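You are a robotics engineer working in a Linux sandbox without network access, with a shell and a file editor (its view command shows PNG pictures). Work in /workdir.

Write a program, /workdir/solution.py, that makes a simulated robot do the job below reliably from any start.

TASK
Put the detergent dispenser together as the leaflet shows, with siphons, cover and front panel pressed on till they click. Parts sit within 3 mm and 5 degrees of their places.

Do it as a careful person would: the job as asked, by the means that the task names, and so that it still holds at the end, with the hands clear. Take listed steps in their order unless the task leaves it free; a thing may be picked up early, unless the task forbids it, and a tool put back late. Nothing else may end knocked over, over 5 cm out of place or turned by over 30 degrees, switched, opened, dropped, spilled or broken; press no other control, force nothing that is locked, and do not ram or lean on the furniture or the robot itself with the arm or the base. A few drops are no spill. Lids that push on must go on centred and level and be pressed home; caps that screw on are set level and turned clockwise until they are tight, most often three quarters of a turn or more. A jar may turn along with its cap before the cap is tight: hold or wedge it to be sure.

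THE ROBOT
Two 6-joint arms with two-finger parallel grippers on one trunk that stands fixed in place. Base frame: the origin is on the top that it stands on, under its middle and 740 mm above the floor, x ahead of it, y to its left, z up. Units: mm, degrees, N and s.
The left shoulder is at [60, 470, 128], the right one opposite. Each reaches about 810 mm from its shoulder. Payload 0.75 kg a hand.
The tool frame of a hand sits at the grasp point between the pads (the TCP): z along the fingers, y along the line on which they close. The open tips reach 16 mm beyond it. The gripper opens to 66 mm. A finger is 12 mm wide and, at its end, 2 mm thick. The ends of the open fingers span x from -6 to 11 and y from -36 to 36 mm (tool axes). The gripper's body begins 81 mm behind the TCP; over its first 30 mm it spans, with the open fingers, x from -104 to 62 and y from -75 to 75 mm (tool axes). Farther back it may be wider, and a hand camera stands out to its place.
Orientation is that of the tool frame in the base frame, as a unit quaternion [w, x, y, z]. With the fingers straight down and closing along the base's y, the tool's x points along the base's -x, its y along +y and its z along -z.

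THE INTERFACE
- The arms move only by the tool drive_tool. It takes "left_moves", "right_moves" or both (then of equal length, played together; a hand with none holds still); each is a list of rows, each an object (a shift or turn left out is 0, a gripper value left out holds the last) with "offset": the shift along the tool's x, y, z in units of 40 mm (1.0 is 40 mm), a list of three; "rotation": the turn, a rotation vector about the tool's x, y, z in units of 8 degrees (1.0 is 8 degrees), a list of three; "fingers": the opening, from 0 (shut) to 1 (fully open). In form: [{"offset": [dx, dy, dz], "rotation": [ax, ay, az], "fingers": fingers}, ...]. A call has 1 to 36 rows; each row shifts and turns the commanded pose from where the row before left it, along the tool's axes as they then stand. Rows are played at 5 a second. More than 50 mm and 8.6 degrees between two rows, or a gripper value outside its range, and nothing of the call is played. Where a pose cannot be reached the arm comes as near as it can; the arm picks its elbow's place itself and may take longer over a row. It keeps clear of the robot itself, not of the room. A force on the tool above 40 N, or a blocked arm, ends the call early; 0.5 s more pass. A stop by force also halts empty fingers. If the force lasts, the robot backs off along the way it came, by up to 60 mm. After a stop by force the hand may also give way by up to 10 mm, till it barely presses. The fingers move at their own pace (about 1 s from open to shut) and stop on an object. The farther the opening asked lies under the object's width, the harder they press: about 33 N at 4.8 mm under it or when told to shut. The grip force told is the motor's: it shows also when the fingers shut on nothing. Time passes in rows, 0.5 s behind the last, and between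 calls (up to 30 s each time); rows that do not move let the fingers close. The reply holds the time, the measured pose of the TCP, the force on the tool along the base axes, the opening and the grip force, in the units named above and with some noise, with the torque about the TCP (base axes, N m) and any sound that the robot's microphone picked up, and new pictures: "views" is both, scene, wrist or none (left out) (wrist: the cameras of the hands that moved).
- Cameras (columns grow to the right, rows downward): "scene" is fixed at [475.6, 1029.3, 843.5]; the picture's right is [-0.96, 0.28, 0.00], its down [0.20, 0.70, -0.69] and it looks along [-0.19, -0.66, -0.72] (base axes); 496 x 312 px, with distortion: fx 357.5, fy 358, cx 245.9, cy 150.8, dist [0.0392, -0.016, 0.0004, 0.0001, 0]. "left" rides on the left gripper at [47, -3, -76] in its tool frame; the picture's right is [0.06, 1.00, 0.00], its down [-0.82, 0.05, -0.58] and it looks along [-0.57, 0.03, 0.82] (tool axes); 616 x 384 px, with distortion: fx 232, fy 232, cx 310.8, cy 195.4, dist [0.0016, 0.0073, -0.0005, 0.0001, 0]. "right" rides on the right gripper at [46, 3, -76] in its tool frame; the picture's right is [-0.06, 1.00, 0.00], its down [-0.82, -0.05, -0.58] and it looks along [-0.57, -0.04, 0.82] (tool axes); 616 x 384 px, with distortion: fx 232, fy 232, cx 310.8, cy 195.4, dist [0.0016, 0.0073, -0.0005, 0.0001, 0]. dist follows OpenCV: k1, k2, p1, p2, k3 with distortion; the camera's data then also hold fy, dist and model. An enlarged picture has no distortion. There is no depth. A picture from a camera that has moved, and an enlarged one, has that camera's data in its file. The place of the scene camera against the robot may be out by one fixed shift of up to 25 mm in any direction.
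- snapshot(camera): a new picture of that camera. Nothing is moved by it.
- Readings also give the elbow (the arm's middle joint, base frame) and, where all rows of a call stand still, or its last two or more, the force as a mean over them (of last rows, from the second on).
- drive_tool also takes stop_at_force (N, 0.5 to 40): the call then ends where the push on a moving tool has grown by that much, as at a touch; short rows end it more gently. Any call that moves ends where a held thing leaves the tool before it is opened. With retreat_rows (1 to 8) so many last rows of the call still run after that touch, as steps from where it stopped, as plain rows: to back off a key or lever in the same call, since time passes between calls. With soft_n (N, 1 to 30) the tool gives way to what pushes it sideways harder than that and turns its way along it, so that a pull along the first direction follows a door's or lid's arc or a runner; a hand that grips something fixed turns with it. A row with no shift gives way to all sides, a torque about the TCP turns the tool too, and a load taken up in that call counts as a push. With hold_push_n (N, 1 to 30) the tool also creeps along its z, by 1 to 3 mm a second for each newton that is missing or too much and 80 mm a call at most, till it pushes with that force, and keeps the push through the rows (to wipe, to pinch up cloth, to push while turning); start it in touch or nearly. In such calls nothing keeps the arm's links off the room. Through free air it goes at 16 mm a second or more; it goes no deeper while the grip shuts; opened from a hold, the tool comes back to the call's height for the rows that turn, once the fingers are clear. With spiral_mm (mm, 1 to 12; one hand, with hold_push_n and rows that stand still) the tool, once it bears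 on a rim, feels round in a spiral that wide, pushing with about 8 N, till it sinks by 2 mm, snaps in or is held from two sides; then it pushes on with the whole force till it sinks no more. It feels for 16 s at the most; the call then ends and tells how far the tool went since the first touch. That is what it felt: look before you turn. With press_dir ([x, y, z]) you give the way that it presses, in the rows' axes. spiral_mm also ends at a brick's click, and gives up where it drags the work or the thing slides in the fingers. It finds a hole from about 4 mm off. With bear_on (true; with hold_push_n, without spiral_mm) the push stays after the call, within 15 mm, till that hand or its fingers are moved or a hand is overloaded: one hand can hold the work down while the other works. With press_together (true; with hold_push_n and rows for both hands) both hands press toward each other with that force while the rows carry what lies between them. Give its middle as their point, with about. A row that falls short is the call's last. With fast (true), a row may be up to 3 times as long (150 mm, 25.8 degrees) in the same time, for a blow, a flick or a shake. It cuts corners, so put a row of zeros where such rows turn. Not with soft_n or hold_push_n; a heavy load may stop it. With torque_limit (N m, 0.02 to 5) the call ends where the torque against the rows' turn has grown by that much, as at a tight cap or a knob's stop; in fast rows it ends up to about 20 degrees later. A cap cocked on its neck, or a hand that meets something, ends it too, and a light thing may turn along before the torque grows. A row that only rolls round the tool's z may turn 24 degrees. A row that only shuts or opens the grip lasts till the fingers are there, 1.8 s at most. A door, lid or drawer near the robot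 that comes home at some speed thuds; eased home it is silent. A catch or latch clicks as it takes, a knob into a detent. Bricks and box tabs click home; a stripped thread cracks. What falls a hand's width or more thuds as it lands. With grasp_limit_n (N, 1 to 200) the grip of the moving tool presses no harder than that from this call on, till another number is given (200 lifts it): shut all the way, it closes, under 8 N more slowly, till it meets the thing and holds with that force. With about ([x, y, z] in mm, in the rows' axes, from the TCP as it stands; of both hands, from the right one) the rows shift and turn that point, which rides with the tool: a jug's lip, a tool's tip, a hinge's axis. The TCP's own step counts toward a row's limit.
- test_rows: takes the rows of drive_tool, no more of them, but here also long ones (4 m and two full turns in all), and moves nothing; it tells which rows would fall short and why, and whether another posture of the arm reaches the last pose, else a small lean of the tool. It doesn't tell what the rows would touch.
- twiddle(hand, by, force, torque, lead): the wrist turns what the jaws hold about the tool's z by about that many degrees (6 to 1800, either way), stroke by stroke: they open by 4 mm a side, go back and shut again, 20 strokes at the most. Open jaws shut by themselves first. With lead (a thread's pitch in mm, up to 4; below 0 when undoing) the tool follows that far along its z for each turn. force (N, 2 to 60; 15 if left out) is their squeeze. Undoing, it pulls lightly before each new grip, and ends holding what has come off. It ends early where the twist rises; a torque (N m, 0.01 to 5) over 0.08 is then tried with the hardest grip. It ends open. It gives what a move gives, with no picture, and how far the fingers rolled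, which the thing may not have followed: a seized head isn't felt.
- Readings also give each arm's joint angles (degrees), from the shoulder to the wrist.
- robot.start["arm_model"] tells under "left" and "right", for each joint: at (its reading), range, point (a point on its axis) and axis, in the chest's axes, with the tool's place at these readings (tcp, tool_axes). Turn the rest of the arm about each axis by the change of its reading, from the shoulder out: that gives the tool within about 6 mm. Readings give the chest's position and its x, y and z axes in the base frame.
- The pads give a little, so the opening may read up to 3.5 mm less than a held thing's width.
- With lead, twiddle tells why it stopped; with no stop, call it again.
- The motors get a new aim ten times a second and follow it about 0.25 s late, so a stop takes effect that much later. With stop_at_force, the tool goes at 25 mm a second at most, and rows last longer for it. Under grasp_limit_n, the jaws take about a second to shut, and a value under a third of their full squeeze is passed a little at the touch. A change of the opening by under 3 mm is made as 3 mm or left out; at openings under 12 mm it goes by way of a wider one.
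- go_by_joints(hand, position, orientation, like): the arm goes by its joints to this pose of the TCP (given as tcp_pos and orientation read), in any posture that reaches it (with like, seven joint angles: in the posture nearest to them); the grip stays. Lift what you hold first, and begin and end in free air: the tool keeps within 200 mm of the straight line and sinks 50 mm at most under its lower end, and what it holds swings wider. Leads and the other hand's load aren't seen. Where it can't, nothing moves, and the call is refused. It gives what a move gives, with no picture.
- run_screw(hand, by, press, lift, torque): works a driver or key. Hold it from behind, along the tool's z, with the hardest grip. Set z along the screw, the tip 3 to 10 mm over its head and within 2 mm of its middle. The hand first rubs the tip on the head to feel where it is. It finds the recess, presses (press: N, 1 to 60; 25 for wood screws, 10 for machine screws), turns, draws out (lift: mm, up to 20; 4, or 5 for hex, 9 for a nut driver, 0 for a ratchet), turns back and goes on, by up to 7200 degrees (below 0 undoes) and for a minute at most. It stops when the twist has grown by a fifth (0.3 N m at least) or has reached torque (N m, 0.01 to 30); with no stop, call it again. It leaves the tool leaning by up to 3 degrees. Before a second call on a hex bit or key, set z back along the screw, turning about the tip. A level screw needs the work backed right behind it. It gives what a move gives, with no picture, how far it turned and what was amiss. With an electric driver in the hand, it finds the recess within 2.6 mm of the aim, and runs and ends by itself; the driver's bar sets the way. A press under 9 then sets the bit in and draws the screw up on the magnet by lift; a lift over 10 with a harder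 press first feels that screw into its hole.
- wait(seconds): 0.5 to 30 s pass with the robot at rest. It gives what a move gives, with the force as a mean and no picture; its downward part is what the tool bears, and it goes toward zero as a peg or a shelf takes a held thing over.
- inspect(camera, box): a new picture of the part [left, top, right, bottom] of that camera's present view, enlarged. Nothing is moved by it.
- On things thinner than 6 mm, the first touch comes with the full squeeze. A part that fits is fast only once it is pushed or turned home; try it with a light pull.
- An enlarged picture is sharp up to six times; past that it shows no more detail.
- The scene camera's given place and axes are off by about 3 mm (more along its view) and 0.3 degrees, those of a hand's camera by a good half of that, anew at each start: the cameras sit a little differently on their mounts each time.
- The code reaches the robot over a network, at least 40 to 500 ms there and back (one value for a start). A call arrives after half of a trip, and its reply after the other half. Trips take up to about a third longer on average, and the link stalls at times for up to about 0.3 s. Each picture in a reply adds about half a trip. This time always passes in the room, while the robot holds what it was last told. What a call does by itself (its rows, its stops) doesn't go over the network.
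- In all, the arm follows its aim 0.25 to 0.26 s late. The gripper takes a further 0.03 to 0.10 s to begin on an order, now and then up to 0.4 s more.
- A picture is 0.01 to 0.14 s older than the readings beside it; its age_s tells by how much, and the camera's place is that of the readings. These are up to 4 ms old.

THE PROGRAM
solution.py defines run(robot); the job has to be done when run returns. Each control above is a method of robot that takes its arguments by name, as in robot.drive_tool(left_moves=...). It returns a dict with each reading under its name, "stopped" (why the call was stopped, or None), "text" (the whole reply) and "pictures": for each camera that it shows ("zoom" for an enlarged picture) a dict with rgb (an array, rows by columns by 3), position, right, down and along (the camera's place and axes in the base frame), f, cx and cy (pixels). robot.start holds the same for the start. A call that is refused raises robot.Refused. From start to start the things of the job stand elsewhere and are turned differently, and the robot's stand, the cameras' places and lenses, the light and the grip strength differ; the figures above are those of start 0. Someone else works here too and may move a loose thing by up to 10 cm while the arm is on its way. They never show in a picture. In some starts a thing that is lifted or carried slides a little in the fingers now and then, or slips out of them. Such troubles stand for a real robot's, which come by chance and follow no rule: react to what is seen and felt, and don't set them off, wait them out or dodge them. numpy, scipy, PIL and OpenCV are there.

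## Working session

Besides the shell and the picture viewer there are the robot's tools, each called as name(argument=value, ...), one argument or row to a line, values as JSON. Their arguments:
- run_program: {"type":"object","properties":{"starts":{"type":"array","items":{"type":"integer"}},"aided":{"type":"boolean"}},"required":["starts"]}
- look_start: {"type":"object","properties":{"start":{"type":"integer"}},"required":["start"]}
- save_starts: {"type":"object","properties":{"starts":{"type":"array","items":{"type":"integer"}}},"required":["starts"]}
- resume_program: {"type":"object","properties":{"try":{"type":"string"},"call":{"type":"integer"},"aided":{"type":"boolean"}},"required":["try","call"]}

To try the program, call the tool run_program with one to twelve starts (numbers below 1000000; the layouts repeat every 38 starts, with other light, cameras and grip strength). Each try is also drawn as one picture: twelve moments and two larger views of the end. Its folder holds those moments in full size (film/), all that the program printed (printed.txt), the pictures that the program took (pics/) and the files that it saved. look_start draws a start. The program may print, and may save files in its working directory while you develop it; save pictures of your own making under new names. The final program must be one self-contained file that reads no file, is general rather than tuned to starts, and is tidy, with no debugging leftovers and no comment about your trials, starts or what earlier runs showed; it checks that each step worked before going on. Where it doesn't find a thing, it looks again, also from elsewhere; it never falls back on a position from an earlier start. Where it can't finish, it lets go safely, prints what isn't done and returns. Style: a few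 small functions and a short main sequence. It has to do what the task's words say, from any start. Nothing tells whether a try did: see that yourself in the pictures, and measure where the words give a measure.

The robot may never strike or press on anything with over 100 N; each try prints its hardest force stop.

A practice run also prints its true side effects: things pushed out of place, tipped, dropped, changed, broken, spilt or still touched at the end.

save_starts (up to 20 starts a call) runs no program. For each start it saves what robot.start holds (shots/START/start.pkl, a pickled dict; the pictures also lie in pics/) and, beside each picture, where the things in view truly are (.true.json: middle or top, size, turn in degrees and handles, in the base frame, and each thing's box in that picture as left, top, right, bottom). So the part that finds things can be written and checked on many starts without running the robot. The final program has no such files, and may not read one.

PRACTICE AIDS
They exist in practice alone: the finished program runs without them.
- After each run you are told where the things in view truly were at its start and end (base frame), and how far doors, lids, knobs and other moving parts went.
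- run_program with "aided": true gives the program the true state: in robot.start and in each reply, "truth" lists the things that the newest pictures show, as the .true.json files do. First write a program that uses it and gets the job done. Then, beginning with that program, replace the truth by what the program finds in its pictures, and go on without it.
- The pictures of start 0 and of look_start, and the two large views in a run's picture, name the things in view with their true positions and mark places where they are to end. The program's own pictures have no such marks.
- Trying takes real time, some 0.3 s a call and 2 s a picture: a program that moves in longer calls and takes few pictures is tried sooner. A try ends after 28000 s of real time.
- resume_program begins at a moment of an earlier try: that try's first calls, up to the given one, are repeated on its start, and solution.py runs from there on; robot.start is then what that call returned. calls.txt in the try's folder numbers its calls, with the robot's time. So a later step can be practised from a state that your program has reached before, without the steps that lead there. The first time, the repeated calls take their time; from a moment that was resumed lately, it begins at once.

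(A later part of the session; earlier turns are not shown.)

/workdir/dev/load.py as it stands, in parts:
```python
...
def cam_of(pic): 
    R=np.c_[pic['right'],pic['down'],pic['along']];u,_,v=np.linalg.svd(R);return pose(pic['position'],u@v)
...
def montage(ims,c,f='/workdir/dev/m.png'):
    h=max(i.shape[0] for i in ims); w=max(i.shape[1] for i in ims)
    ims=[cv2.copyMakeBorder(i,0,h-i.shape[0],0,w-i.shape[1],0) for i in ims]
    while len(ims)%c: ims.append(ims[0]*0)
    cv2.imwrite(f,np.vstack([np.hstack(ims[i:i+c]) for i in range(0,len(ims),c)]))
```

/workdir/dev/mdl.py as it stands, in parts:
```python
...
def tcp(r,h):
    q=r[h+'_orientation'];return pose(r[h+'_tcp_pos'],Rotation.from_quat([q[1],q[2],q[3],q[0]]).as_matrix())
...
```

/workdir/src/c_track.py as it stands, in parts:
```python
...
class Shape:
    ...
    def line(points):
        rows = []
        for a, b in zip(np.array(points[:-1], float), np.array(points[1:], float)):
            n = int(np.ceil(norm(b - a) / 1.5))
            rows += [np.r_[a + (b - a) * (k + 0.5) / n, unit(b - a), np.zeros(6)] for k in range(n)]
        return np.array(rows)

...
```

```bash
cd /workdir; cat dev/load.py; cat dev/mdl.py; cat dev/kin.py; cat dev/x0.py; cat dev/x1.py; cat solution.py
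```

```text
import sys,pickle,glob,json,time
exec(''.join(open(f).read() for f in sorted(glob.glob('/workdir/src/[a-y]_*.py'))))
np.set_printoptions(precision=2,suppress=True,linewidth=170)
def cam_of(pic): 
    R=np.c_[pic['right'],pic['down'],pic['along']];u,_,v=np.linalg.svd(R);return pose(pic['position'],u@v)
def overlay(view,placed,k=1,col=(0,255,0)):
    im=cv2.resize(view.rgb[...,::-1],None,fx=k,fy=k,interpolation=cv2.INTER_CUBIC).copy()
    fr=cv2.resize(view.free,None,fx=k,fy=k,interpolation=cv2.INTER_NEAREST)
    im[(fr==0)]=(im[fr==0]*0.7+np.array([60,0,30])).astype(np.uint8)
    for i,(s,T) in enumerate(placed):
        p,t,b=view.visible_edges(s,T,placed[:i]+placed[i+1:],5000)
        for u in (view.project(p)+0.5)*k-0.5:
            x,y=int(round(u[0])),int(round(u[1]))
            if 0<=y<im.shape[0] and 0<=x<im.shape[1]: im[y,x]=[(0,0,255),(255,0,255),(0,200,0),(255,120,0)][i%4]
    return im
def montage(ims,c,f='/workdir/dev/m.png'):
    h=max(i.shape[0] for i in ims); w=max(i.shape[1] for i in ims)
    ims=[cv2.copyMakeBorder(i,0,h-i.shape[0],0,w-i.shape[1],0) for i in ims]
    while len(ims)%c: ims.append(ims[0]*0)
    cv2.imwrite(f,np.vstack([np.hstack(ims[i:i+c]) for i in range(0,len(ims),c)]))
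from load import *
W=pose([343,237,0],turn('z',-135)[:3,:3])@shift(0,25,0)
def both(box,axis):
    m=list(box);m[2*axis],m[2*axis+1]=-box[2*axis+1],-box[2*axis];return [tuple(box),tuple(m)]
def frame(x0,x1,y0,y1,z): return [(x0,y0,z),(x1,y0,z),(x1,y1,z),(x0,y1,z),(x0,y0,z)]
D=dict(a=85,b=100,t=3,z=63,zf=14,zb=11.3,rx1=89,ry0=-90,ry1=100,rz0=49,rz1=53,gx=8,gi=2,go=5,gd=6,gz=52,by=0,
 fx0=28,fx1=64,fy=45,fi=26.6,fo=29.6,fz=22,lx0=18,lx1=74,lw=8,sx=55,so=10,si=6,sy=-113,sy1=-109,sy0=-101,sz0=20,sz1=45,
 bx=350,by0=-175,by1=125,bt=11.3,cl=30,c0=.5,c1=8.5,cz=23,hx=-155,hy=-5,hl=25,hi=2,ho=10,dx=-225,dy=65,dl=10,dyc=-5)
def tub(d):
    g=type('G',(),d);B=both((g.a-g.t,g.a,-g.b,g.b,g.zb,g.z),0)+both((-g.a,g.a,g.b-g.t,g.b,g.zb,g.z),1)+[(-g.a,g.a,-g.b,g.b,g.zb,g.zf)]
    B+=both((g.a-1,g.rx1,g.ry0,g.ry1,g.rz0,g.rz1),0)
    for lo,hi in((g.gi,g.go),(-g.go,-g.gi)):
        B+=both((g.gx+lo,g.gx+hi,g.b-g.t-g.gd,g.b-1,g.zf-1,g.gz),1)+[(-g.a+1,-g.a+g.t+g.gd,g.by+lo,g.by+hi,g.zf-1,g.gz)]
    for lo,hi in((g.fi,g.fo),(-g.fo,-g.fi)): B+=both((g.fx0,g.fx1,g.fy+lo,g.fy+hi,g.zf-1,g.fz),1)
    for b in((g.sx-g.so,g.sx-g.si,g.sy,-g.b+1),(g.sx+g.si,g.sx+g.so,g.sy,-g.b+1),(g.sx-g.so,g.sx+g.so,g.sy,g.sy1),(g.sx-g.so,g.sx+g.so,g.sy0,-g.b+1)): B+=both(b+(g.sz0,g.sz1),0)
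    return Shape(B,[frame(g.lx0,g.lx1,s*g.fy-g.lw,s*g.fy+g.lw,g.zf+.1) for s in(1,-1)],pale=True)
def board(d):
    g=type('G',(),d);B=[(-g.bx,g.bx,g.by0,g.by1,0,g.bt)]
    B+=both((g.a+g.c0,g.a+g.c1,-g.cl,g.cl,5,g.cz),0)+both((-g.cl,g.cl,g.b+g.c0,g.b+g.c1,5,g.cz),1)
    for lo,hi in((g.hi,g.ho),(-g.ho,-g.hi)):
        B+=[(g.hx+lo,g.hx+hi,g.hy-g.hl,g.hy+g.hl,5,g.hz)]+[(g.dx+lo,g.dx+hi,g.dyc+s*g.dy-g.dl,g.dyc+s*g.dy+g.dl,5,g.hz) for s in(1,-1)]
    return Shape(B)
def fingers(width):
    out=[]
    for s in(1,-1):
        h=width/2
        out.append([(x*k,s*(h+y),z) for k in(1,-1) for x,y,z in((6,0,16),(6,2,16),(25,3,-45),(25,21,-45))])
        out.append([(x*k,s*(h+y),z) for k in(1,-1) for x,y,z in((25,3,-40),(25,21,-40),(28,3,-58),(28,22,-58))])
    return np.array(out,float)
def tcp(r,h):
    q=r[h+'_orientation'];return pose(r[h+'_tcp_pos'],Rotation.from_quat([q[1],q[2],q[3],q[0]]).as_matrix())
def groups(run):
    "list of dict(hand,views,idx,read) for hand-camera pictures taken from one pose"
    L=pickle.load(open(f'/workdir/runs/{run}/log.pkl','rb'));G=[];last=L[0]
    mount={h:inv(tcp(L[0],h))@cam_of(L[0]['pictures'][h]) for h in('left','right')}
    for i,r in enumerate(L):
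        if 'left_tcp_pos' in r: last=r
        for c,pic in r.get('pictures',{}).items():
            if c=='scene' or i==0: continue
            C=cam_of(pic);h=min(('left','right'),key=lambda h:norm(C[:3,3]-last[h+'_tcp_pos']))
            v=View(pic,inv(W)@C,apply(inv(mount[h]),fingers(last[h+'_gripper_width'])));v.idx=i;v.read_cam=v.camera
            if G and G[-1]['hand']==h and G[-1]['last'] is last: G[-1]['views'].append(v)
            else: G.append(dict(hand=h,views=[v],last=last,run=run,mount=mount[h]))
    return G
def locate(views,placed,spread,others=(),starts=60):
    C=views[0].camera
    f=Fit(views,[(s,inv(C)@T) for s,T in placed],C,spread,others,starts)
    for v in views: v.camera=C@inv(f.pose)@v.camera
    return f
D.update(hz=23,hl=20,cz=20,sz0=22,fz=24,dy=66,
 dL=96.5,dT=1.5,dH=48,dri=2,dro=5,drd=7.5,drz=38,drz0=1,
 bL=43.5,bT=1.5,bH=40,btw=13,bZ=54,
 pL=95,pT=14,pH=72,hkx=55,hkw=7,hky=14,hkz0=41,hkz1=51,pgw=5,pgy0=5,pgy1=12,pgz=24,
 cW=39,cL=100,cz0=6,cz1=9,chx=18,chy=5,chz=25,wx=20,wy0=32,wy1=60,
 iA=35,iB=26,iH=40,iT=2.5,iP=3,iPz=25)
def G_(d): return type('G',(),d)
def divider(d):
    g=G_(d);return Shape([(-g.dL,g.dL,-g.dT,g.dT,0,g.dH)]+both((g.dri,g.dro,-g.drd,g.drd,g.drz0,g.drz),0),pale=True)
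def baffle(d):
    g=G_(d);return Shape([(-g.bL,g.bL,-g.bT,g.bT,0,g.bH),(-g.btw,g.btw,-g.bT,g.bT,30,g.bZ)],pale=True)
def panel(d):
    g=G_(d);return Shape([(-g.pL,g.pL,-g.pT,0,0,g.pH)]+both((g.hkx-g.hkw,g.hkx+g.hkw,-1,g.hky,g.hkz0,g.hkz1),0)+both((g.hkx-g.pgw,g.hkx+g.pgw,g.pgy0,g.pgy1,g.pgz,g.hkz0+1),0),pale=True,rounding=lambda p,t:1.2*(p[1]<.1))
def cover(d):
    g=G_(d);z=(g.cz0,g.cz1)
    return Shape(both((g.wx,g.cW,-g.cL,g.cL)+z,0)+both((-g.cW,g.cW,g.wy1,g.cL)+z,1)+[(-g.cW,g.cW,-g.wy0,g.wy0)+z,(-g.chx,g.chx,-g.chy,g.chy,g.cz1-1,g.chz)],pale=True)
def insert(d):
    g=G_(d);a=np.linspace(0,2*np.pi,13)
    return Shape(both((g.iA-g.iT,g.iA,-g.iB,g.iB,0,g.iH),0)+both((-g.iA,g.iA,g.iB-g.iT,g.iB,0,g.iH),1)+[(-g.iA,g.iA,-g.iB,g.iB,0,2)],[np.c_[g.iP*np.cos(a),g.iP*np.sin(a),a*0+g.iPz]],pale=True,trim=4,rounding=lambda p,t:0 if abs(p[0])<10 and abs(p[1])<10 else 4 if p[2]<1 or t[2] else 1.1)
MK=dict(tub=tub,board=board,divider=divider,baffle=baffle,panel=panel,cover=cover,insert=insert)
import numpy as np
from scipy.spatial.transform import Rotation as Rot
def rx(a): return Rot.from_euler('x',a,degrees=True).as_matrix()
def ry(a): return Rot.from_euler('y',a,degrees=True).as_matrix()
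def rz(a): return Rot.from_euler('z',a,degrees=True).as_matrix()
def pose(p=(0,0,0),R=np.eye(3)):
    T=np.eye(4);T[:3,:3]=R;T[:3,3]=p;return T
UP,FORE,HAND,OFF=305.9,300.0,199.8,11.31
LO=np.array([-175,-104,2,-175,-105,-175.]);HI=np.array([175,70,178,175,126,175.])
def fk(q,hand):
    s=-1 if hand=='left' else 1
    A=rz(s*q[0]);B=A@ry(q[1]+q[2]);R=B@rz(s*q[3])@ry(q[4])@rz(s*q[5])
    return pose(np.array([60,-s*470,128])+UP*(A@ry(q[1]+OFF))[:,2]+FORE*B[:,2]+HAND*R[:,2],R)
def ik(T,hand,margin=2):
    s=-1 if hand=='left' else 1
    w=T[:3,3]-HAND*T[:3,2]-[60,-s*470,128];d=np.linalg.norm(w)
    if d>UP+FORE-6: return None
    az=np.degrees(np.arctan2(w[1],w[0]));lean=np.degrees(np.arctan2(np.hypot(w[0],w[1]),w[2]))
    a=lean-np.degrees(np.arccos((UP**2+d*d-FORE**2)/(2*UP*d)));b=lean+np.degrees(np.arccos((FORE**2+d*d-UP**2)/(2*FORE*d)))
    e=Rot.from_matrix((rz(az)@ry(b)).T@T[:3,:3]).as_euler('ZYZ',degrees=True)
    q=np.array([s*az,a-OFF,b-a+OFF,s*e[0],e[1],s*e[2]])
    return q if (q>LO+margin).all() and (q<HI-margin).all() else None
import numpy as np, pickle
from scipy.spatial.transform import Rotation as Rot
np.set_printoptions(precision=1,suppress=True,linewidth=160)
def pose(p,R):
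    T=np.eye(4);T[:3,:3]=R;T[:3,3]=p;return T
def tcp(r,h='left'):
    q=r[h+'_orientation'];return pose(r[h+'_tcp_pos'],Rot.from_quat([q[1],q[2],q[3],q[0]]).as_matrix())
def Rz(a): return Rot.from_euler('z',a,degrees=True).as_matrix()
def Ry(a): return Rot.from_euler('y',a,degrees=True).as_matrix()
def Rx(a): return Rot.from_euler('x',a,degrees=True).as_matrix()
DOWN=np.diag([-1.,1,-1])
def rows(A,B,step=30,ang=7,fingers=None):
    rv=Rot.from_matrix(A[:3,:3].T@B[:3,:3]).as_rotvec(degrees=True)
    d=B[:3,3]-A[:3,3]
    n=int(max(1,np.ceil(np.linalg.norm(d)/step),np.ceil(np.linalg.norm(rv)/ang)))
    out=[];R=A[:3,:3]
    for i in range(n):
        r={'offset':list(map(float,R.T@d/n/40)),'rotation':list(map(float,rv/n/8))}
        if fingers is not None: r['fingers']=fingers
        out.append(r);R=R@Rot.from_rotvec(rv/n,degrees=True).as_matrix()
    return out
def diff(A,B): return B[:3,3]-A[:3,3], Rot.from_matrix(B[:3,:3]@A[:3,:3].T).as_rotvec(degrees=True)
class X:
    def __init__(s,robot):
        s.rb=robot;s.r=robot.start;s.cmd=tcp(s.r);s.log=[robot.start]
    def go(s,B,views='none',step=30,**k):
        rs=rows(s.cmd,B,step)
        while rs:
            s.r=s.rb.drive_tool(left_moves=rs[:36],views=views if len(rs)<=36 else 'none',**k);rs=rs[36:]
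            s.log.append(s.r)
            if s.r['stopped']: print('STOP',s.r['stopped']);break
        s.cmd=B
        print(len(s.log)-1,'go',B[:3,3],'err',*diff(B,tcp(s.r)),'F',s.r['left_ft_force'],'q',s.r['left_joint angles'])
        return s.r
    def zoom(s,cam,box):
        r=s.rb.inspect(camera=cam,box=box);s.log.append(r);return r
    def snap(s,cam):
        r=s.rb.snapshot(camera=cam);s.log.append(r);return r
    def save(s): pickle.dump(s.log,open('log.pkl','wb'))
def campose(target,dist,az,el,roll=0):
    "tool pose whose camera looks at target from azimuth az (direction of view), elevation el"
    along=Rz(az)@np.array([np.cos(np.radians(el)),0,-np.sin(np.radians(el))])
    R=Rz(az)@Ry(55-el)@DOWN
    R=Rz(az)@Ry(el-55)@DOWN
    R=Rot.from_rotvec(along*roll,degrees=True).as_matrix()@R
    return pose(np.array(target)-along*dist-R@np.array([47,-3,-76]),R)
TB=pose([343.0,237.0,0],Rz(-135))
def bp(p): return TB[:3,:3]@np.array(p,float)+TB[:3,3]
def proj(pic,P):
    d=np.array(P)-pic['position'];z=d@pic['along']
    return np.stack([pic['cx']+pic['f']*(d@pic['right'])/z,pic['cy']+pic['f']*(d@pic['down'])/z],-1)
def look(x,target,dist,az,el,zooms=(),up=12):
    "az in board frame (90 = looking away from the shoulder); target is placed `up` degrees above the picture's middle"
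    R=Rz(az-135)@Ry(el-up-55)@DOWN
    d=Rz(az-135)@np.array([np.cos(np.radians(el)),0,-np.sin(np.radians(el))])
    T=pose(bp(target)-d*dist-R@np.array([47,-3,-76]),R)
    H=x.cmd.copy();H[2,3]=max(H[2,3],T[2,3],190)
    if np.linalg.norm(T[:2,3]-x.cmd[:2,3])>120:
        x.go(H);H2=T.copy();H2[2,3]=H[2,3];x.go(H2)
    r=x.go(T)
    r=x.snap('left')
    for p,w in zooms:
        c=proj(r['pictures']['left'],bp(p));h=w*384/616
        c=np.clip(c,[w/2,h/2],[616-w/2,384-h/2])
        x.zoom('left',[int(c[0]-w/2),int(c[1]-h/2),int(c[0]+w/2),int(c[1]+h/2)])
from x0 import *
import kin
class A:
    def __init__(s,robot,hand,log): s.rb=robot;s.h=hand;s.cmd=tcp(robot.start,hand);s.log=log;s.r=robot.start
    def play(s,Ts,fingers=None,**k):
        rs=[]
        for T in Ts: rs+=rows(s.cmd,T,45,8,fingers);s.cmd=T
        while rs:
            s.r=s.rb.drive_tool(**{s.h+'_moves':rs[:36]},**k);rs=rs[36:];s.log.append(s.r)
            if s.r['stopped']: print('STOP',s.r['stopped']);s.cmd=tcp(s.r,s.h);break
        e=diff(s.cmd,tcp(s.r,s.h))
        if np.linalg.norm(e[0])>15: print('OFF',e,s.r[s.h+'_joint angles'],s.r['text'])
        return s.r
    def go(s,T,**k):
        q0,q1=kin.ik(s.cmd,s.h,0),kin.ik(T,s.h)
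        assert q1 is not None,T
        n=int(max(1,np.abs(q1-q0).max()/6,np.linalg.norm(T[:3,3]-s.cmd[:3,3])/35))+1
        return s.play([kin.fk(q0+(q1-q0)*i/n,s.h) for i in range(1,n+1)]+[T,T],**k)
    def zoom(s,box):
        r=s.rb.inspect(camera=s.h,box=[int(b) for b in box]);r['hand']=s.h;s.log.append(r);return r
    def at(s,p,w):
        pic=[r for r in s.log if s.h in r.get('pictures',{})][-1]['pictures'][s.h]
        c=proj(pic,bp(p));h=w*384/616
        c=np.clip(c,[w/2,h/2],[616-w/2,384-h/2])
        return s.zoom([c[0]-w/2,c[1]-h/2,c[0]+w/2,c[1]+h/2])
def camat(p,az,tilt):
    R=Rz(az-135)@Ry(-tilt)@DOWN
    return pose(bp(p)-R@np.array([47,-3,-76]),R)
import sys,time; sys.path.insert(0,'/workdir/dev')
from x1 import *
def run(robot):
    log=[robot.start];L=A(robot,'left',log)
    T=pose(bp([8,0,130]),Rz(-45)@DOWN)
    L.go(pose(bp([8,0,170]),Rz(-45)@DOWN));L.play([T,T,T],views='wrist');cm=[]
    for ax in range(3):
        for s in [1]*4+[-1]*7+[1]*3:
            T=T.copy();T[:3,3]+=TB[:3,ax]*1.5*s
            r=L.play([T,T,T]);z=L.zoom([130,0,490,224]);r['cmd']=T
    pickle.dump(log,open('log.pkl','wb'))
```

```bash
cd /workdir; ls start0/pics; cat dev/tab2.py; python3 dev/tab2.py | cut -c1-260; python3 -c "
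import pickle;d=pickle.load(open('dev/bundle.pkl','rb'));print(type(d)); print({k:round(float(v),2) for k,v in (d if isinstance(d,dict) else d[0]).items()})"
```

```text
000_left.json
000_left.png
000_right.json
000_right.png
000_scene.json
000_scene.png
import json,pickle,numpy as np
T={}
for s in range(40):
    th={}
    for c in('scene','left','right'):
        for t in json.load(open(f'shots/{s}/pics/000_{c}.true.json'))['things']:
            th[t['name']]=t
    T[s]=th
# board frame
names=['detergent dispenser','long divider','liquid baffle','softener insert','bleach insert','softener siphon','bleach siphon','insert cover','front panel']
print(names)
for s in T:
    b=T[s]['grey work board']; a=np.radians(b['yaw']); R=np.array([[np.cos(a),np.sin(a)],[-np.sin(a),np.cos(a)]])
    o=f"{s:2d} B{b['centre'][0]:.0f},{b['centre'][1]:.0f},{b['yaw']:.0f}"
    for n in names:
        t=T[s].get(n)
        if not t: o+='|--';continue
        p=R@(np.array(t['centre'][:2])-b['centre'][:2])
        o+=f"|{p[0]:.0f},{p[1]:.0f},{(t['yaw']-b['yaw']+180)%360-180:.0f}"+(f" t{t['tilt']}" if t['tilt'] else '')
    print(o)
for n in names+['grey work board','dispenser leaflet']:
    print(n,{tuple(T[s][n]['size']) for s in T if n in T[s]},{(T[s][n]['tilt'],T[s][n]['centre'][2],tuple(T[s][n]['foot_top_z'])) for s in T if n in T[s]})
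print({(tuple(T[s]['dispenser leaflet']['centre']),T[s]['dispenser leaflet']['yaw']) for s in T if 'dispenser leaflet' in T[s]})
['detergent dispenser', 'long divider', 'liquid baffle', 'softener insert', 'bleach insert', 'softener siphon', 'bleach siphon', 'insert cover', 'front panel']
 0 B343,237,-135|0,18,0|-225,20,90|-155,21,90|185,85,-18|180,5,0|163,-106,77 t89|210,-90,0|296,20,0|-368,11,32 t87
 1 B343,237,-135|0,18,0|-175,-1,-90 t61|-153,20,90 t7|180,95,0|202,-5,95|135,-88,-67 t89|226,-77,-12 t90|296,20,0|-363,35,-89 t103
 2 B343,237,-135|0,18,0|-119,28,-89 t90|-155,21,90|185,126,90|202,-10,-53|151,-90,0|210,-90,0|296,20,0|-286,27,167 t90
 3 B343,237,-135|0,18,0|-225,20,90|-155,21,90|193,115,20|180,5,0|151,-90,0|210,-90,0|296,20,0|-332,7,-101 t90
 4 B343,237,-135|0,18,0|-225,20,90|-155,21,90|161,122,-83|209,32,0|137,-102,71 t90|210,-90,0|296,20,0|-298,20,-90
 5 B343,237,-135|0,18,0|-225,20,90|-155,21,90|199,105,-57|180,5,0|151,-76,-8 t90|210,-90,0|296,20,0|-298,20,-90
 6 B343,237,-135|0,18,0|-225,20,90|-155,21,90|145,112,32|190,-25,119|151,-90,0|210,-90,0|296,20,0|-298,20,-90
 7 B343,237,-135|0,18,0|-225,20,90|-155,21,90|180,95,0|177,-6,-33|153,-72,44 t90|194,-76,-148 t90|296,20,0|-339,2,-95 t90
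 8 B343,237,-135|0,18,0|-189,64,81 t90|-155,21,90|150,106,118|180,5,0|141,-110,-10 t90|210,-90,0|296,20,0|-314,13,88 t90
 9 B343,237,-135|0,18,0|-225,20,90|-155,21,90|180,95,0|152,-29,32|151,-90,0|210,-90,0|296,20,0|-298,20,-90
10 B343,237,-135|0,18,0|-181,69,84 t84|-153,20,90 t6|180,95,0|194,-15,-24|151,-90,0|210,-90,0|296,20,0|-344,13,174 t90
11 B343,237,-135|0,18,0|-225,20,90|-155,21,90|144,110,-90|180,5,0|--|210,-90,0|296,20,0|-283,24,81 t90
12 B343,237,-135|0,18,0|-225,20,90|-155,21,90|158,110,-90|204,12,96|151,-90,0|196,-73,90 t90|296,20,0|-323,11,77 t90
13 B308,272,-135|0,18,0|-175,4,-90 t60|-153,20,90 t7|197,98,-51|180,5,0|150,-91,0|211,-91,0|296,20,0|-298,20,-90
14 B343,237,-135|0,18,0|-225,20,90|-155,21,90|180,95,0|157,-7,108|151,-90,0|210,-90,0|296,20,0|-336,15,112 t90
15 B308,272,-135|0,18,0|-225,20,90|-155,19,90|158,120,109|180,5,0|134,-74,26 t90|211,-91,0|296,20,0|-365,13,-163 t92
16 B343,237,-135|0,18,0|-225,20,90|-155,21,90|174,123,28|149,-9,-58|151,-90,0|210,-90,0|296,20,0|-363,9,-21 t92
17 B343,237,-135|0,18,0|-225,20,90|-155,21,90|142,110,96|180,5,0|151,-90,0|210,-90,0|--|-351,5,19 t88
18 B343,237,-135|0,18,0|-225,20,90|-155,21,90|186,110,156|147,-25,-174|173,-108,140 t90|210,-90,0|296,20,0|-298,20,-90
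19 B343,237,-135|0,18,0|-225,20,90|-155,21,90|157,126,-168|152,-12,146|151,-90,0|191,-81,-16 t90|296,20,0|-346,30,24 t90
20 B343,237,-135|0,18,0|-179,-32,-86 t84|-153,20,90 t5|177,80,18|165,-24,114|151,-90,0|210,-90,0|296,20,0|-288,12,103 t90
21 B343,237,-135|0,18,0|-225,20,90|-155,21,90|152,87,117|192,-22,47|151,-90,0|210,-90,0|296,20,0|-298,20,-90
22 B343,237,-135|0,18,0|-225,20,90|-155,21,90|185,110,-156|180,5,0|153,-100,-52 t90|210,-90,0|296,20,0|-298,20,-90
23 B343,237,-135|0,18,0|-225,20,90|-155,21,90|193,87,-31|146,-27,41|151,-90,0|210,-90,0|296,20,0|-363,16,139 t86
24 B343,237,-135|0,18,0|-116,-17,-87 t90|-155,21,90|149,95,-62|209,-8,76|163,-87,-176 t89|208,-109,-110 t89|296,20,0|-330,8,-81 t90
25 B343,237,-135|0,18,0|-182,28,90 t81|-153,20,90 t6|180,95,0|180,5,0|172,-91,-111 t89|210,-90,0|296,20,0|-354,23,-105 t100
26 B343,237,-135|0,18,0|-225,20,90|-155,21,90|193,103,119|150,-7,15|173,-91,49 t90|210,-90,0|296,20,0|-353,8,104 t79
27 B343,237,-135|0,18,0|-105,-18,-90 t56|-155,21,90|129,127,-89|193,-21,-32|151,-90,0|210,-90,0|296,20,0|-349,12,95 t90
28 B343,237,-135|0,18,0|-225,20,90|-155,21,90|180,95,0|180,5,0|151,-90,0|210,-90,0|296,20,0|-298,20,-90
29 B343,237,-135|0,18,0|-225,20,90|-155,21,90|139,102,-79|185,-18,9|151,-90,0|206,-105,-180 t90|296,20,0|-298,20,-90
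30 B343,237,-135|0,18,0|-225,20,90|-155,21,90|192,98,150|168,-5,-80|151,-90,0|226,-106,0 t90|296,20,0|-346,6,-144 t90
31 B343,237,-135|0,18,0|-225,20,90|-155,21,90|161,115,-121|159,1,-70|173,-94,81 t90|212,-76,118 t90|296,20,0|-357,29,64 t83
32 B343,237,-135|0,18,0|-225,20,90|-155,21,90|199,115,-129|180,5,0|137,-65,109 t90|216,-83,69 t90|296,20,0|-298,20,-90
33 B343,237,-135|0,18,0|-225,20,90|-155,21,90|170,80,-165|155,-8,98|140,-74,41 t90|229,-71,-27 t90|296,20,0|-349,37,-70 t90
34 B343,237,-135|0,18,0|-190,-29,127 t90|-155,21,90|180,95,0|153,11,-81|133,-99,44 t90|221,-106,131 t90|296,20,0|-298,20,-90
35 B343,237,-135|0,18,0|-225,20,90|-155,21,90|180,95,0|171,-3,128|156,-107,114 t90|221,-95,-12 t90|296,20,0|-298,20,-90
36 B343,237,-135|0,18,0|-225,20,90|-155,21,90|180,95,0|173,21,-162|151,-90,0|210,-90,0|296,20,0|-369,24,-83 t100
37 B343,237,-135|0,18,0|-225,20,90|-155,21,90|158,117,37|180,5,0|156,-106,103 t90|210,-90,0|296,20,0|-364,18,83 t80
38 B343,237,-135|0,18,0|-225,20,90|-155,21,90|185,85,-18|180,5,0|163,-106,77 t89|210,-90,0|296,20,0|-368,11,32 t87
39 B343,237,-135|0,18,0|-175,-1,-90 t61|-153,20,90 t7|180,95,0|202,-5,95|135,-88,-67 t89|226,-77,-12 t90|296,20,0|-363,35,-89 t103
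detergent dispenser {(178.0, 213.0, 52.0)} {(0, 37.0, (11.0, 63.0))}
long divider {(193.0, 15.0, 48.0)} {(60, 28.0, (10.0, 46.0)), (90, 19.0, (11.0, 26.0)), (61, 28.0, (9.0, 46.0)), (90, 19.0, (5.0, 32.0)), (56, 29.0, (9.0, 49.0)), (81, 22.0, (10.0, 33.0)), (0, 35.0, (11.0, 59.0)), (84, 21.0, (3.0, 38.0)), (84, 21.0, (5.0, 37.0
liquid baffle {(87.0, 3.0, 54.0)} {(5, 38.0, (11.0, 65.0)), (6, 38.0, (11.0, 65.0)), (0, 38.0, (11.0, 65.0)), (7, 38.0, (11.0, 65.0))}
softener insert {(70.0, 52.0, 40.0)} {(0, 31.0, (11.0, 51.0))}
bleach insert {(70.0, 52.0, 40.0)} {(0, 31.0, (11.0, 51.0))}
softener siphon {(16.0, 16.0, 35.0)} {(0, 29.0, (11.0, 46.0)), (90, 19.0, (11.0, 27.0)), (89, 19.0, (8.0, 30.0)), (90, 19.0, (8.0, 30.0))}
bleach siphon {(16.0, 16.0, 35.0)} {(0, 29.0, (11.0, 46.0)), (90, 19.0, (11.0, 27.0)), (89, 19.0, (8.0, 30.0)), (90, 19.0, (8.0, 30.0))}
insert cover {(78.0, 200.0, 25.0)} {(0, 24.0, (11.0, 36.0))}
front panel {(190.0, 28.0, 72.0)} {(92, 24.0, (0.0, 48.0)), (103, 22.0, (0.0, 45.0)), (79, 25.0, (0.0, 50.0)), (88, 25.0, (0.0, 50.0)), (100, 25.0, (0.0, 50.0)), (87, 24.0, (0.0, 47.0)), (90, 25.0, (11.0, 40.0)), (80, 23.0, (0.0, 46.0)), (83, 24.0, (0.0, 49.0)
grey work board {(700.0, 300.0, 23.0)} {(0, 12.0, (0.0, 23.0))}
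dispenser leaflet {(420.0, 193.0, 265.0)} {(0, 133.0, (0.0, 265.0))}
{((502.0, 78.0, 133.0), -135.0), ((560.0, 54.0, 133.0), -134.0), ((538.0, 33.0, 133.0), -133.0), ((536.0, 36.0, 133.0), -138.0), ((563.0, 46.0, 133.0), -136.0), ((496.0, 1.0, 133.0), -138.0), ((592.0, 79.0, 133.0), -134.0), ((541.0, 65.0, 133.0), -135.0), ((53
<class 'tuple'>
{'a': 85.27, 'b': 100.0, 't': 2.9, 'z': 63.25, 'zf': 15.64, 'zb': 11.61, 'rx1': 89.49, 'ry0': -89.29, 'ry1': 99.87, 'rz0': 48.99, 'rz1': 51.45, 'gx': 8.11, 'gi': 1.9, 'go': 5.12, 'gd': 5.89, 'gz': 50.84, 'by': 0.19, 'fx0': 28.27, 'fx1': 64.09, 'fy': 45.0, 'fi': 26.8, 'fo': 29.72, 'fz': 25.21, 'lx0': 18.17, 'lx1': 73.94, 'lw': 7.83, 'sx': 55.28, 'so': 10.0, 'si': 5.54, 'sy': -112.53, 'sy1': -109.87, 'sy0': -99.81, 'sz0': 23.48, 'sz1': 45.21, 'bx': 350.05, 'by0': -174.41, 'by1': 124.33, 'bt': 10.87, 'cl': 30.11, 'c0': -0.23, 'c1': 8.88, 'cz': 17.99, 'hx': -155.43, 'hy': -4.85, 'hl': 25.09, 'hi': 2.1, 'ho': 9.06, 'dx': -225.56, 'dy': 70.3, 'dl': 12.01, 'dyc': -4.93, 'hz': 23.1, 'dL': 96.75, 'dT': 1.6, 'dH': 48.0, 'dri': 1.9, 'dro': 5.2, 'drd': 7.53, 'drz': 36.09, 'drz0': 3.15, 'bL': 43.87, 'bT': 1.53, 'bH': 37.84, 'btw': 13.77, 'bZ': 54.0, 'pL': 95.19, 'pT': 15.61, 'pH': 72.0, 'hkx': 55.13, 'hkw': 7.97, 'hky': 12.83, 'hkz0': 34.18, 'hkz1': 44.02, 'pgw': 5.12, 'pgy0': 4.59, 'pgy1': 10.69, 'pgz': 19.14, 'cW': 39.27, 'cL': 100.21, 'cz0': 7.2, 'cz1': 7.35, 'chx': 19.64, 'chy': 5.62, 'chz': 25.0, 'wx': 23.87, 'wy0': 44.22, 'wy1': 64.8, 'iA': 34.84, 'iB': 25.84, 'iH': 40.0, 'iT': 2.75, 'iP': 2.82, 'iPz': 30.09}
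```

View /workdir/start0/pics/000_scene.png

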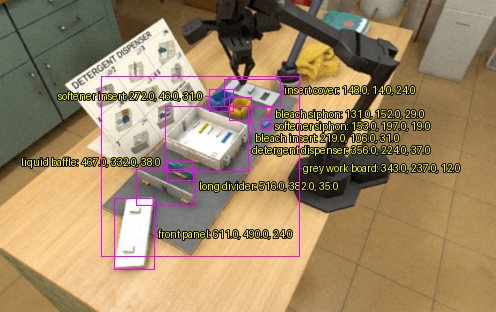

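View /workdir/start0/pics/000_left.png

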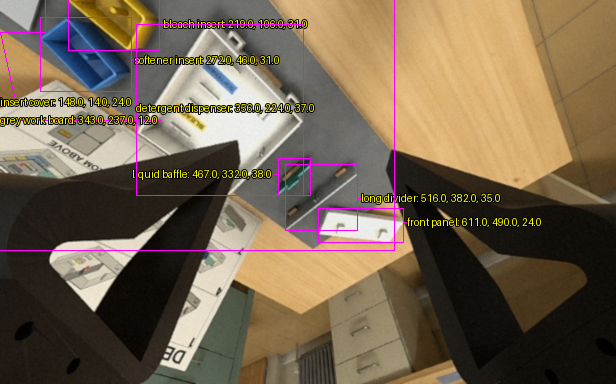

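```bash
cd /workdir; ls runs; ls runs/008_start27/pics | grep png | tr '\n' ' '; echo; ls runs/009_start24/pics | grep png | tr '\n' ' '; cat dev/mg.py
```

```text
002_start1
004_start6
005_start28
006_start28
007_start0
007_start1
007_start2
008_start1
008_start10
008_start12
008_start2
008_start24
008_start25
008_start27
008_start34
009_start24
010_start21
010_start9
000_left.png 000_right.png 000_scene.png 001_left.png 002_zoom.png 003_right.png 005_zoom.png 006_left.png 007_zoom.png 008_left.png 010_zoom.png 
000_left.png 000_right.png 000_scene.png 001_left.png 002_zoom.png 003_zoom.png 004_left.png 006_zoom.png 007_zoom.png 008_left.png 010_left.png 011_zoom.png 012_zoom.png 015_right.png 016_left.png 018_zoom.png 019_zoom.png 020_zoom.png 021_left.png 022_zoom.png 023_left.png 025_zoom.png 026_left.png 027_zoom.png 028_zoom.png 029_zoom.png 032_zoom.png 033_zoom.png 035_zoom.png 036_zoom.png import sys,cv2,numpy as np
# usage: mg.py cols scale files...
c=int(sys.argv[1]); s=float(sys.argv[2]); ims=[]
for f in sys.argv[3:]:
    im=cv2.imread(f); im=cv2.resize(im,None,fx=s,fy=s,interpolation=cv2.INTER_CUBIC if s>1 else cv2.INTER_AREA)
    cv2.putText(im,f.split('/')[-1][:-4],(3,12),0,0.45,(255,0,255),1); ims.append(im)
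h=max(i.shape[0] for i in ims); w=max(i.shape[1] for i in ims)
ims=[cv2.copyMakeBorder(i,0,h-i.shape[0],0,w-i.shape[1],0) for i in ims]
while len(ims)%c: ims.append(ims[0]*0)
cv2.imwrite('/workdir/dev/m.png',np.vstack([np.hstack(ims[i:i+c]) for i in range(0,len(ims),c)]))
```

```bash
cd /workdir; p=runs/008_start27/pics; q=runs/009_start24/pics; python3 dev/mg.py 3 1 $p/001_left.png $p/002_zoom.png $p/003_right.png $p/005_zoom.png $p/006_left.png $p/007_zoom.png $p/008_left.png $p/010_zoom.png $q/015_right.png $q/019_zoom.png $q/028_zoom.png $q/033_zoom.png
```

```text
(no output)
```

View /workdir/dev/m.png

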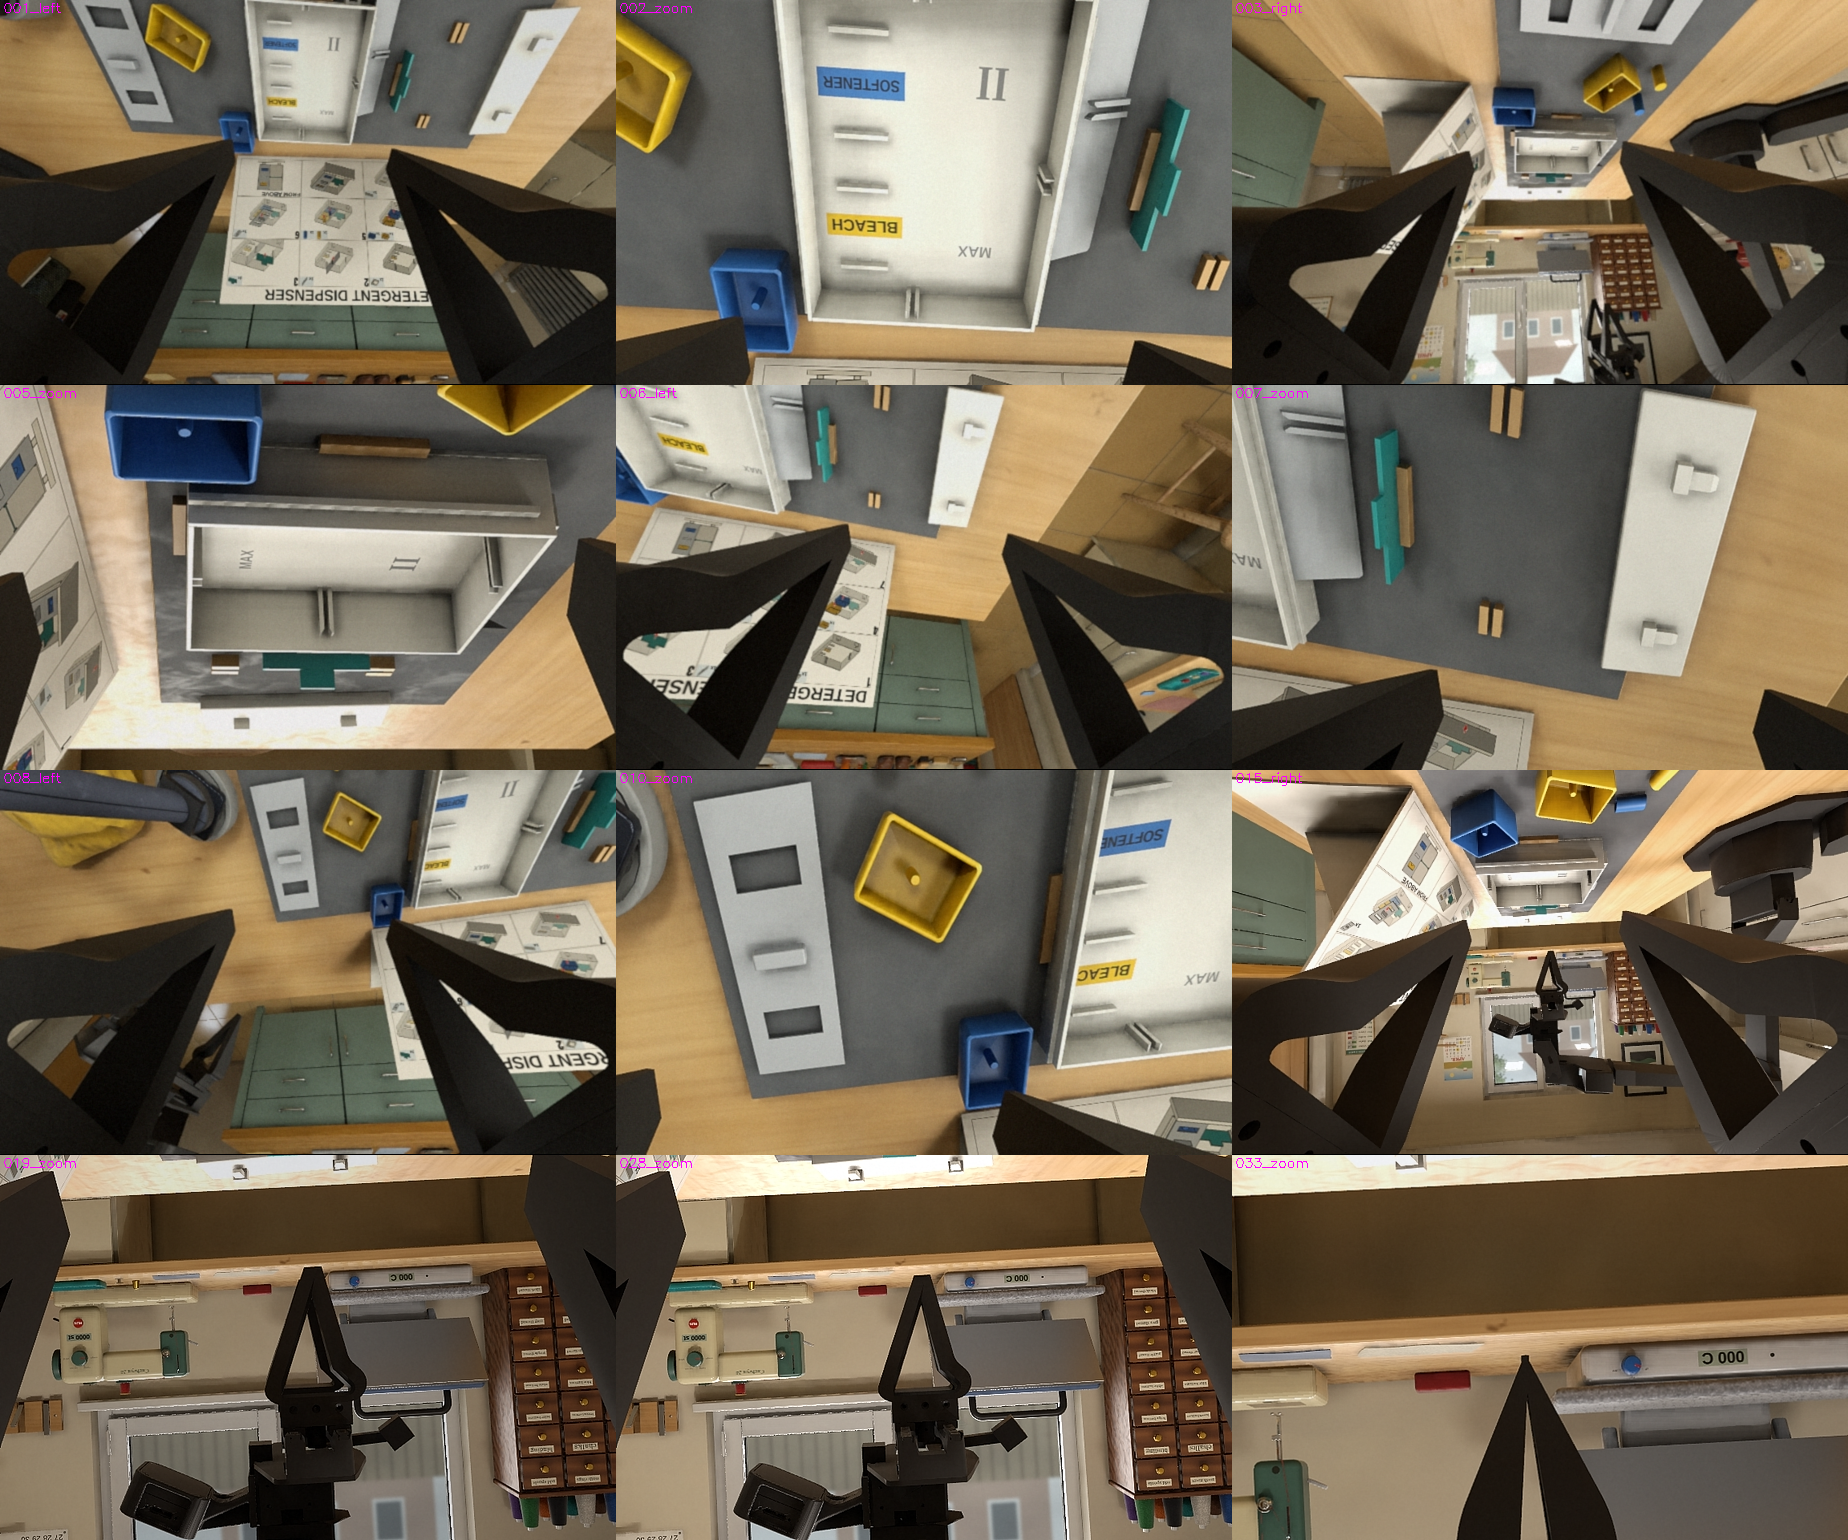

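```bash
cd /workdir/dev; cat > t5.py <<'E'
from mdl import *
L=pickle.load(open('/workdir/runs/009_start24/log.pkl','rb'))
last=None;ims=[]
for i,r in enumerate(L):
    if 'left_tcp_pos' in r: last=r
    if 'zoom' in r.get('pictures',{}) and r.get('hand')=='right' or (i>12 and 'zoom' in r.get('pictures',{})):
        p=r['pictures']['zoom'];C=inv(tcp(last,'left'))@cam_of(p)
        print(i,C[:3,3],round(p['f']),last['left_gripper_width'])
E
python3 t5.py
```

```text
14 [ 45.55  -2.87 -76.53] 650 66.0
15 [ -23.14 -428.03  -31.37] 715 66.0
16 [ -23.15 -428.03  -31.27] 1388 66.0
18 [ 45.6   -2.97 -76.7 ] 650 33.0
20 [ 45.82  -3.2  -76.41] 650 13.0
22 [ 45.77  -2.77 -76.4 ] 650 0.0
23 [ -19.44 -428.44  -31.33] 715 0.0
24 [ -19.37 -428.51  -31.33] 1388 0.0
26 [-429.62   14.27  -31.02] 715 0.0
27 [-429.69   14.2   -31.02] 1388 0.0
29 [-429.28   14.32  -29.58] 715 66.0
30 [-429.28   14.32  -29.58] 1388 66.0
```

```bash
cd /workdir/dev; cat > t5.py <<'E'
from mdl import *
L=pickle.load(open('/workdir/runs/009_start24/log.pkl','rb'))
ims=[]
for i in (23,26,29):
    im=L[i]['pictures']['zoom']['rgb'][::-1,::-1,::-1]
    im=(255*(im/255.)**0.6).astype(np.uint8)
    im=cv2.resize(im[0:300,130:520],None,fx=2,fy=2,interpolation=cv2.INTER_CUBIC)
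    for x in range(0,780,100): cv2.line(im,(x,0),(x,600),(0,255,0),1); cv2.putText(im,str(x),(x+2,12),0,.4,(0,255,255))
    for y in range(0,600,100): cv2.line(im,(0,y),(780,y),(0,255,0),1); cv2.putText(im,str(y),(2,y+12),0,.4,(0,255,255))
    ims.append(im)
im=L[13]['pictures']['right']['rgb'] if 'right' in L[13].get('pictures',{}) else [r for r in L if 'right' in r.get('pictures',{})][-1]['pictures']['right']['rgb']
im=im[::-1,::-1,::-1];im=(255*(im/255.)**0.6).astype(np.uint8)
ims.append(cv2.resize(im[30:150,220:376],None,fx=5,fy=5,interpolation=cv2.INTER_CUBIC))
montage(ims,2)
E
python3 t5.py
```

```text
(no output)
```

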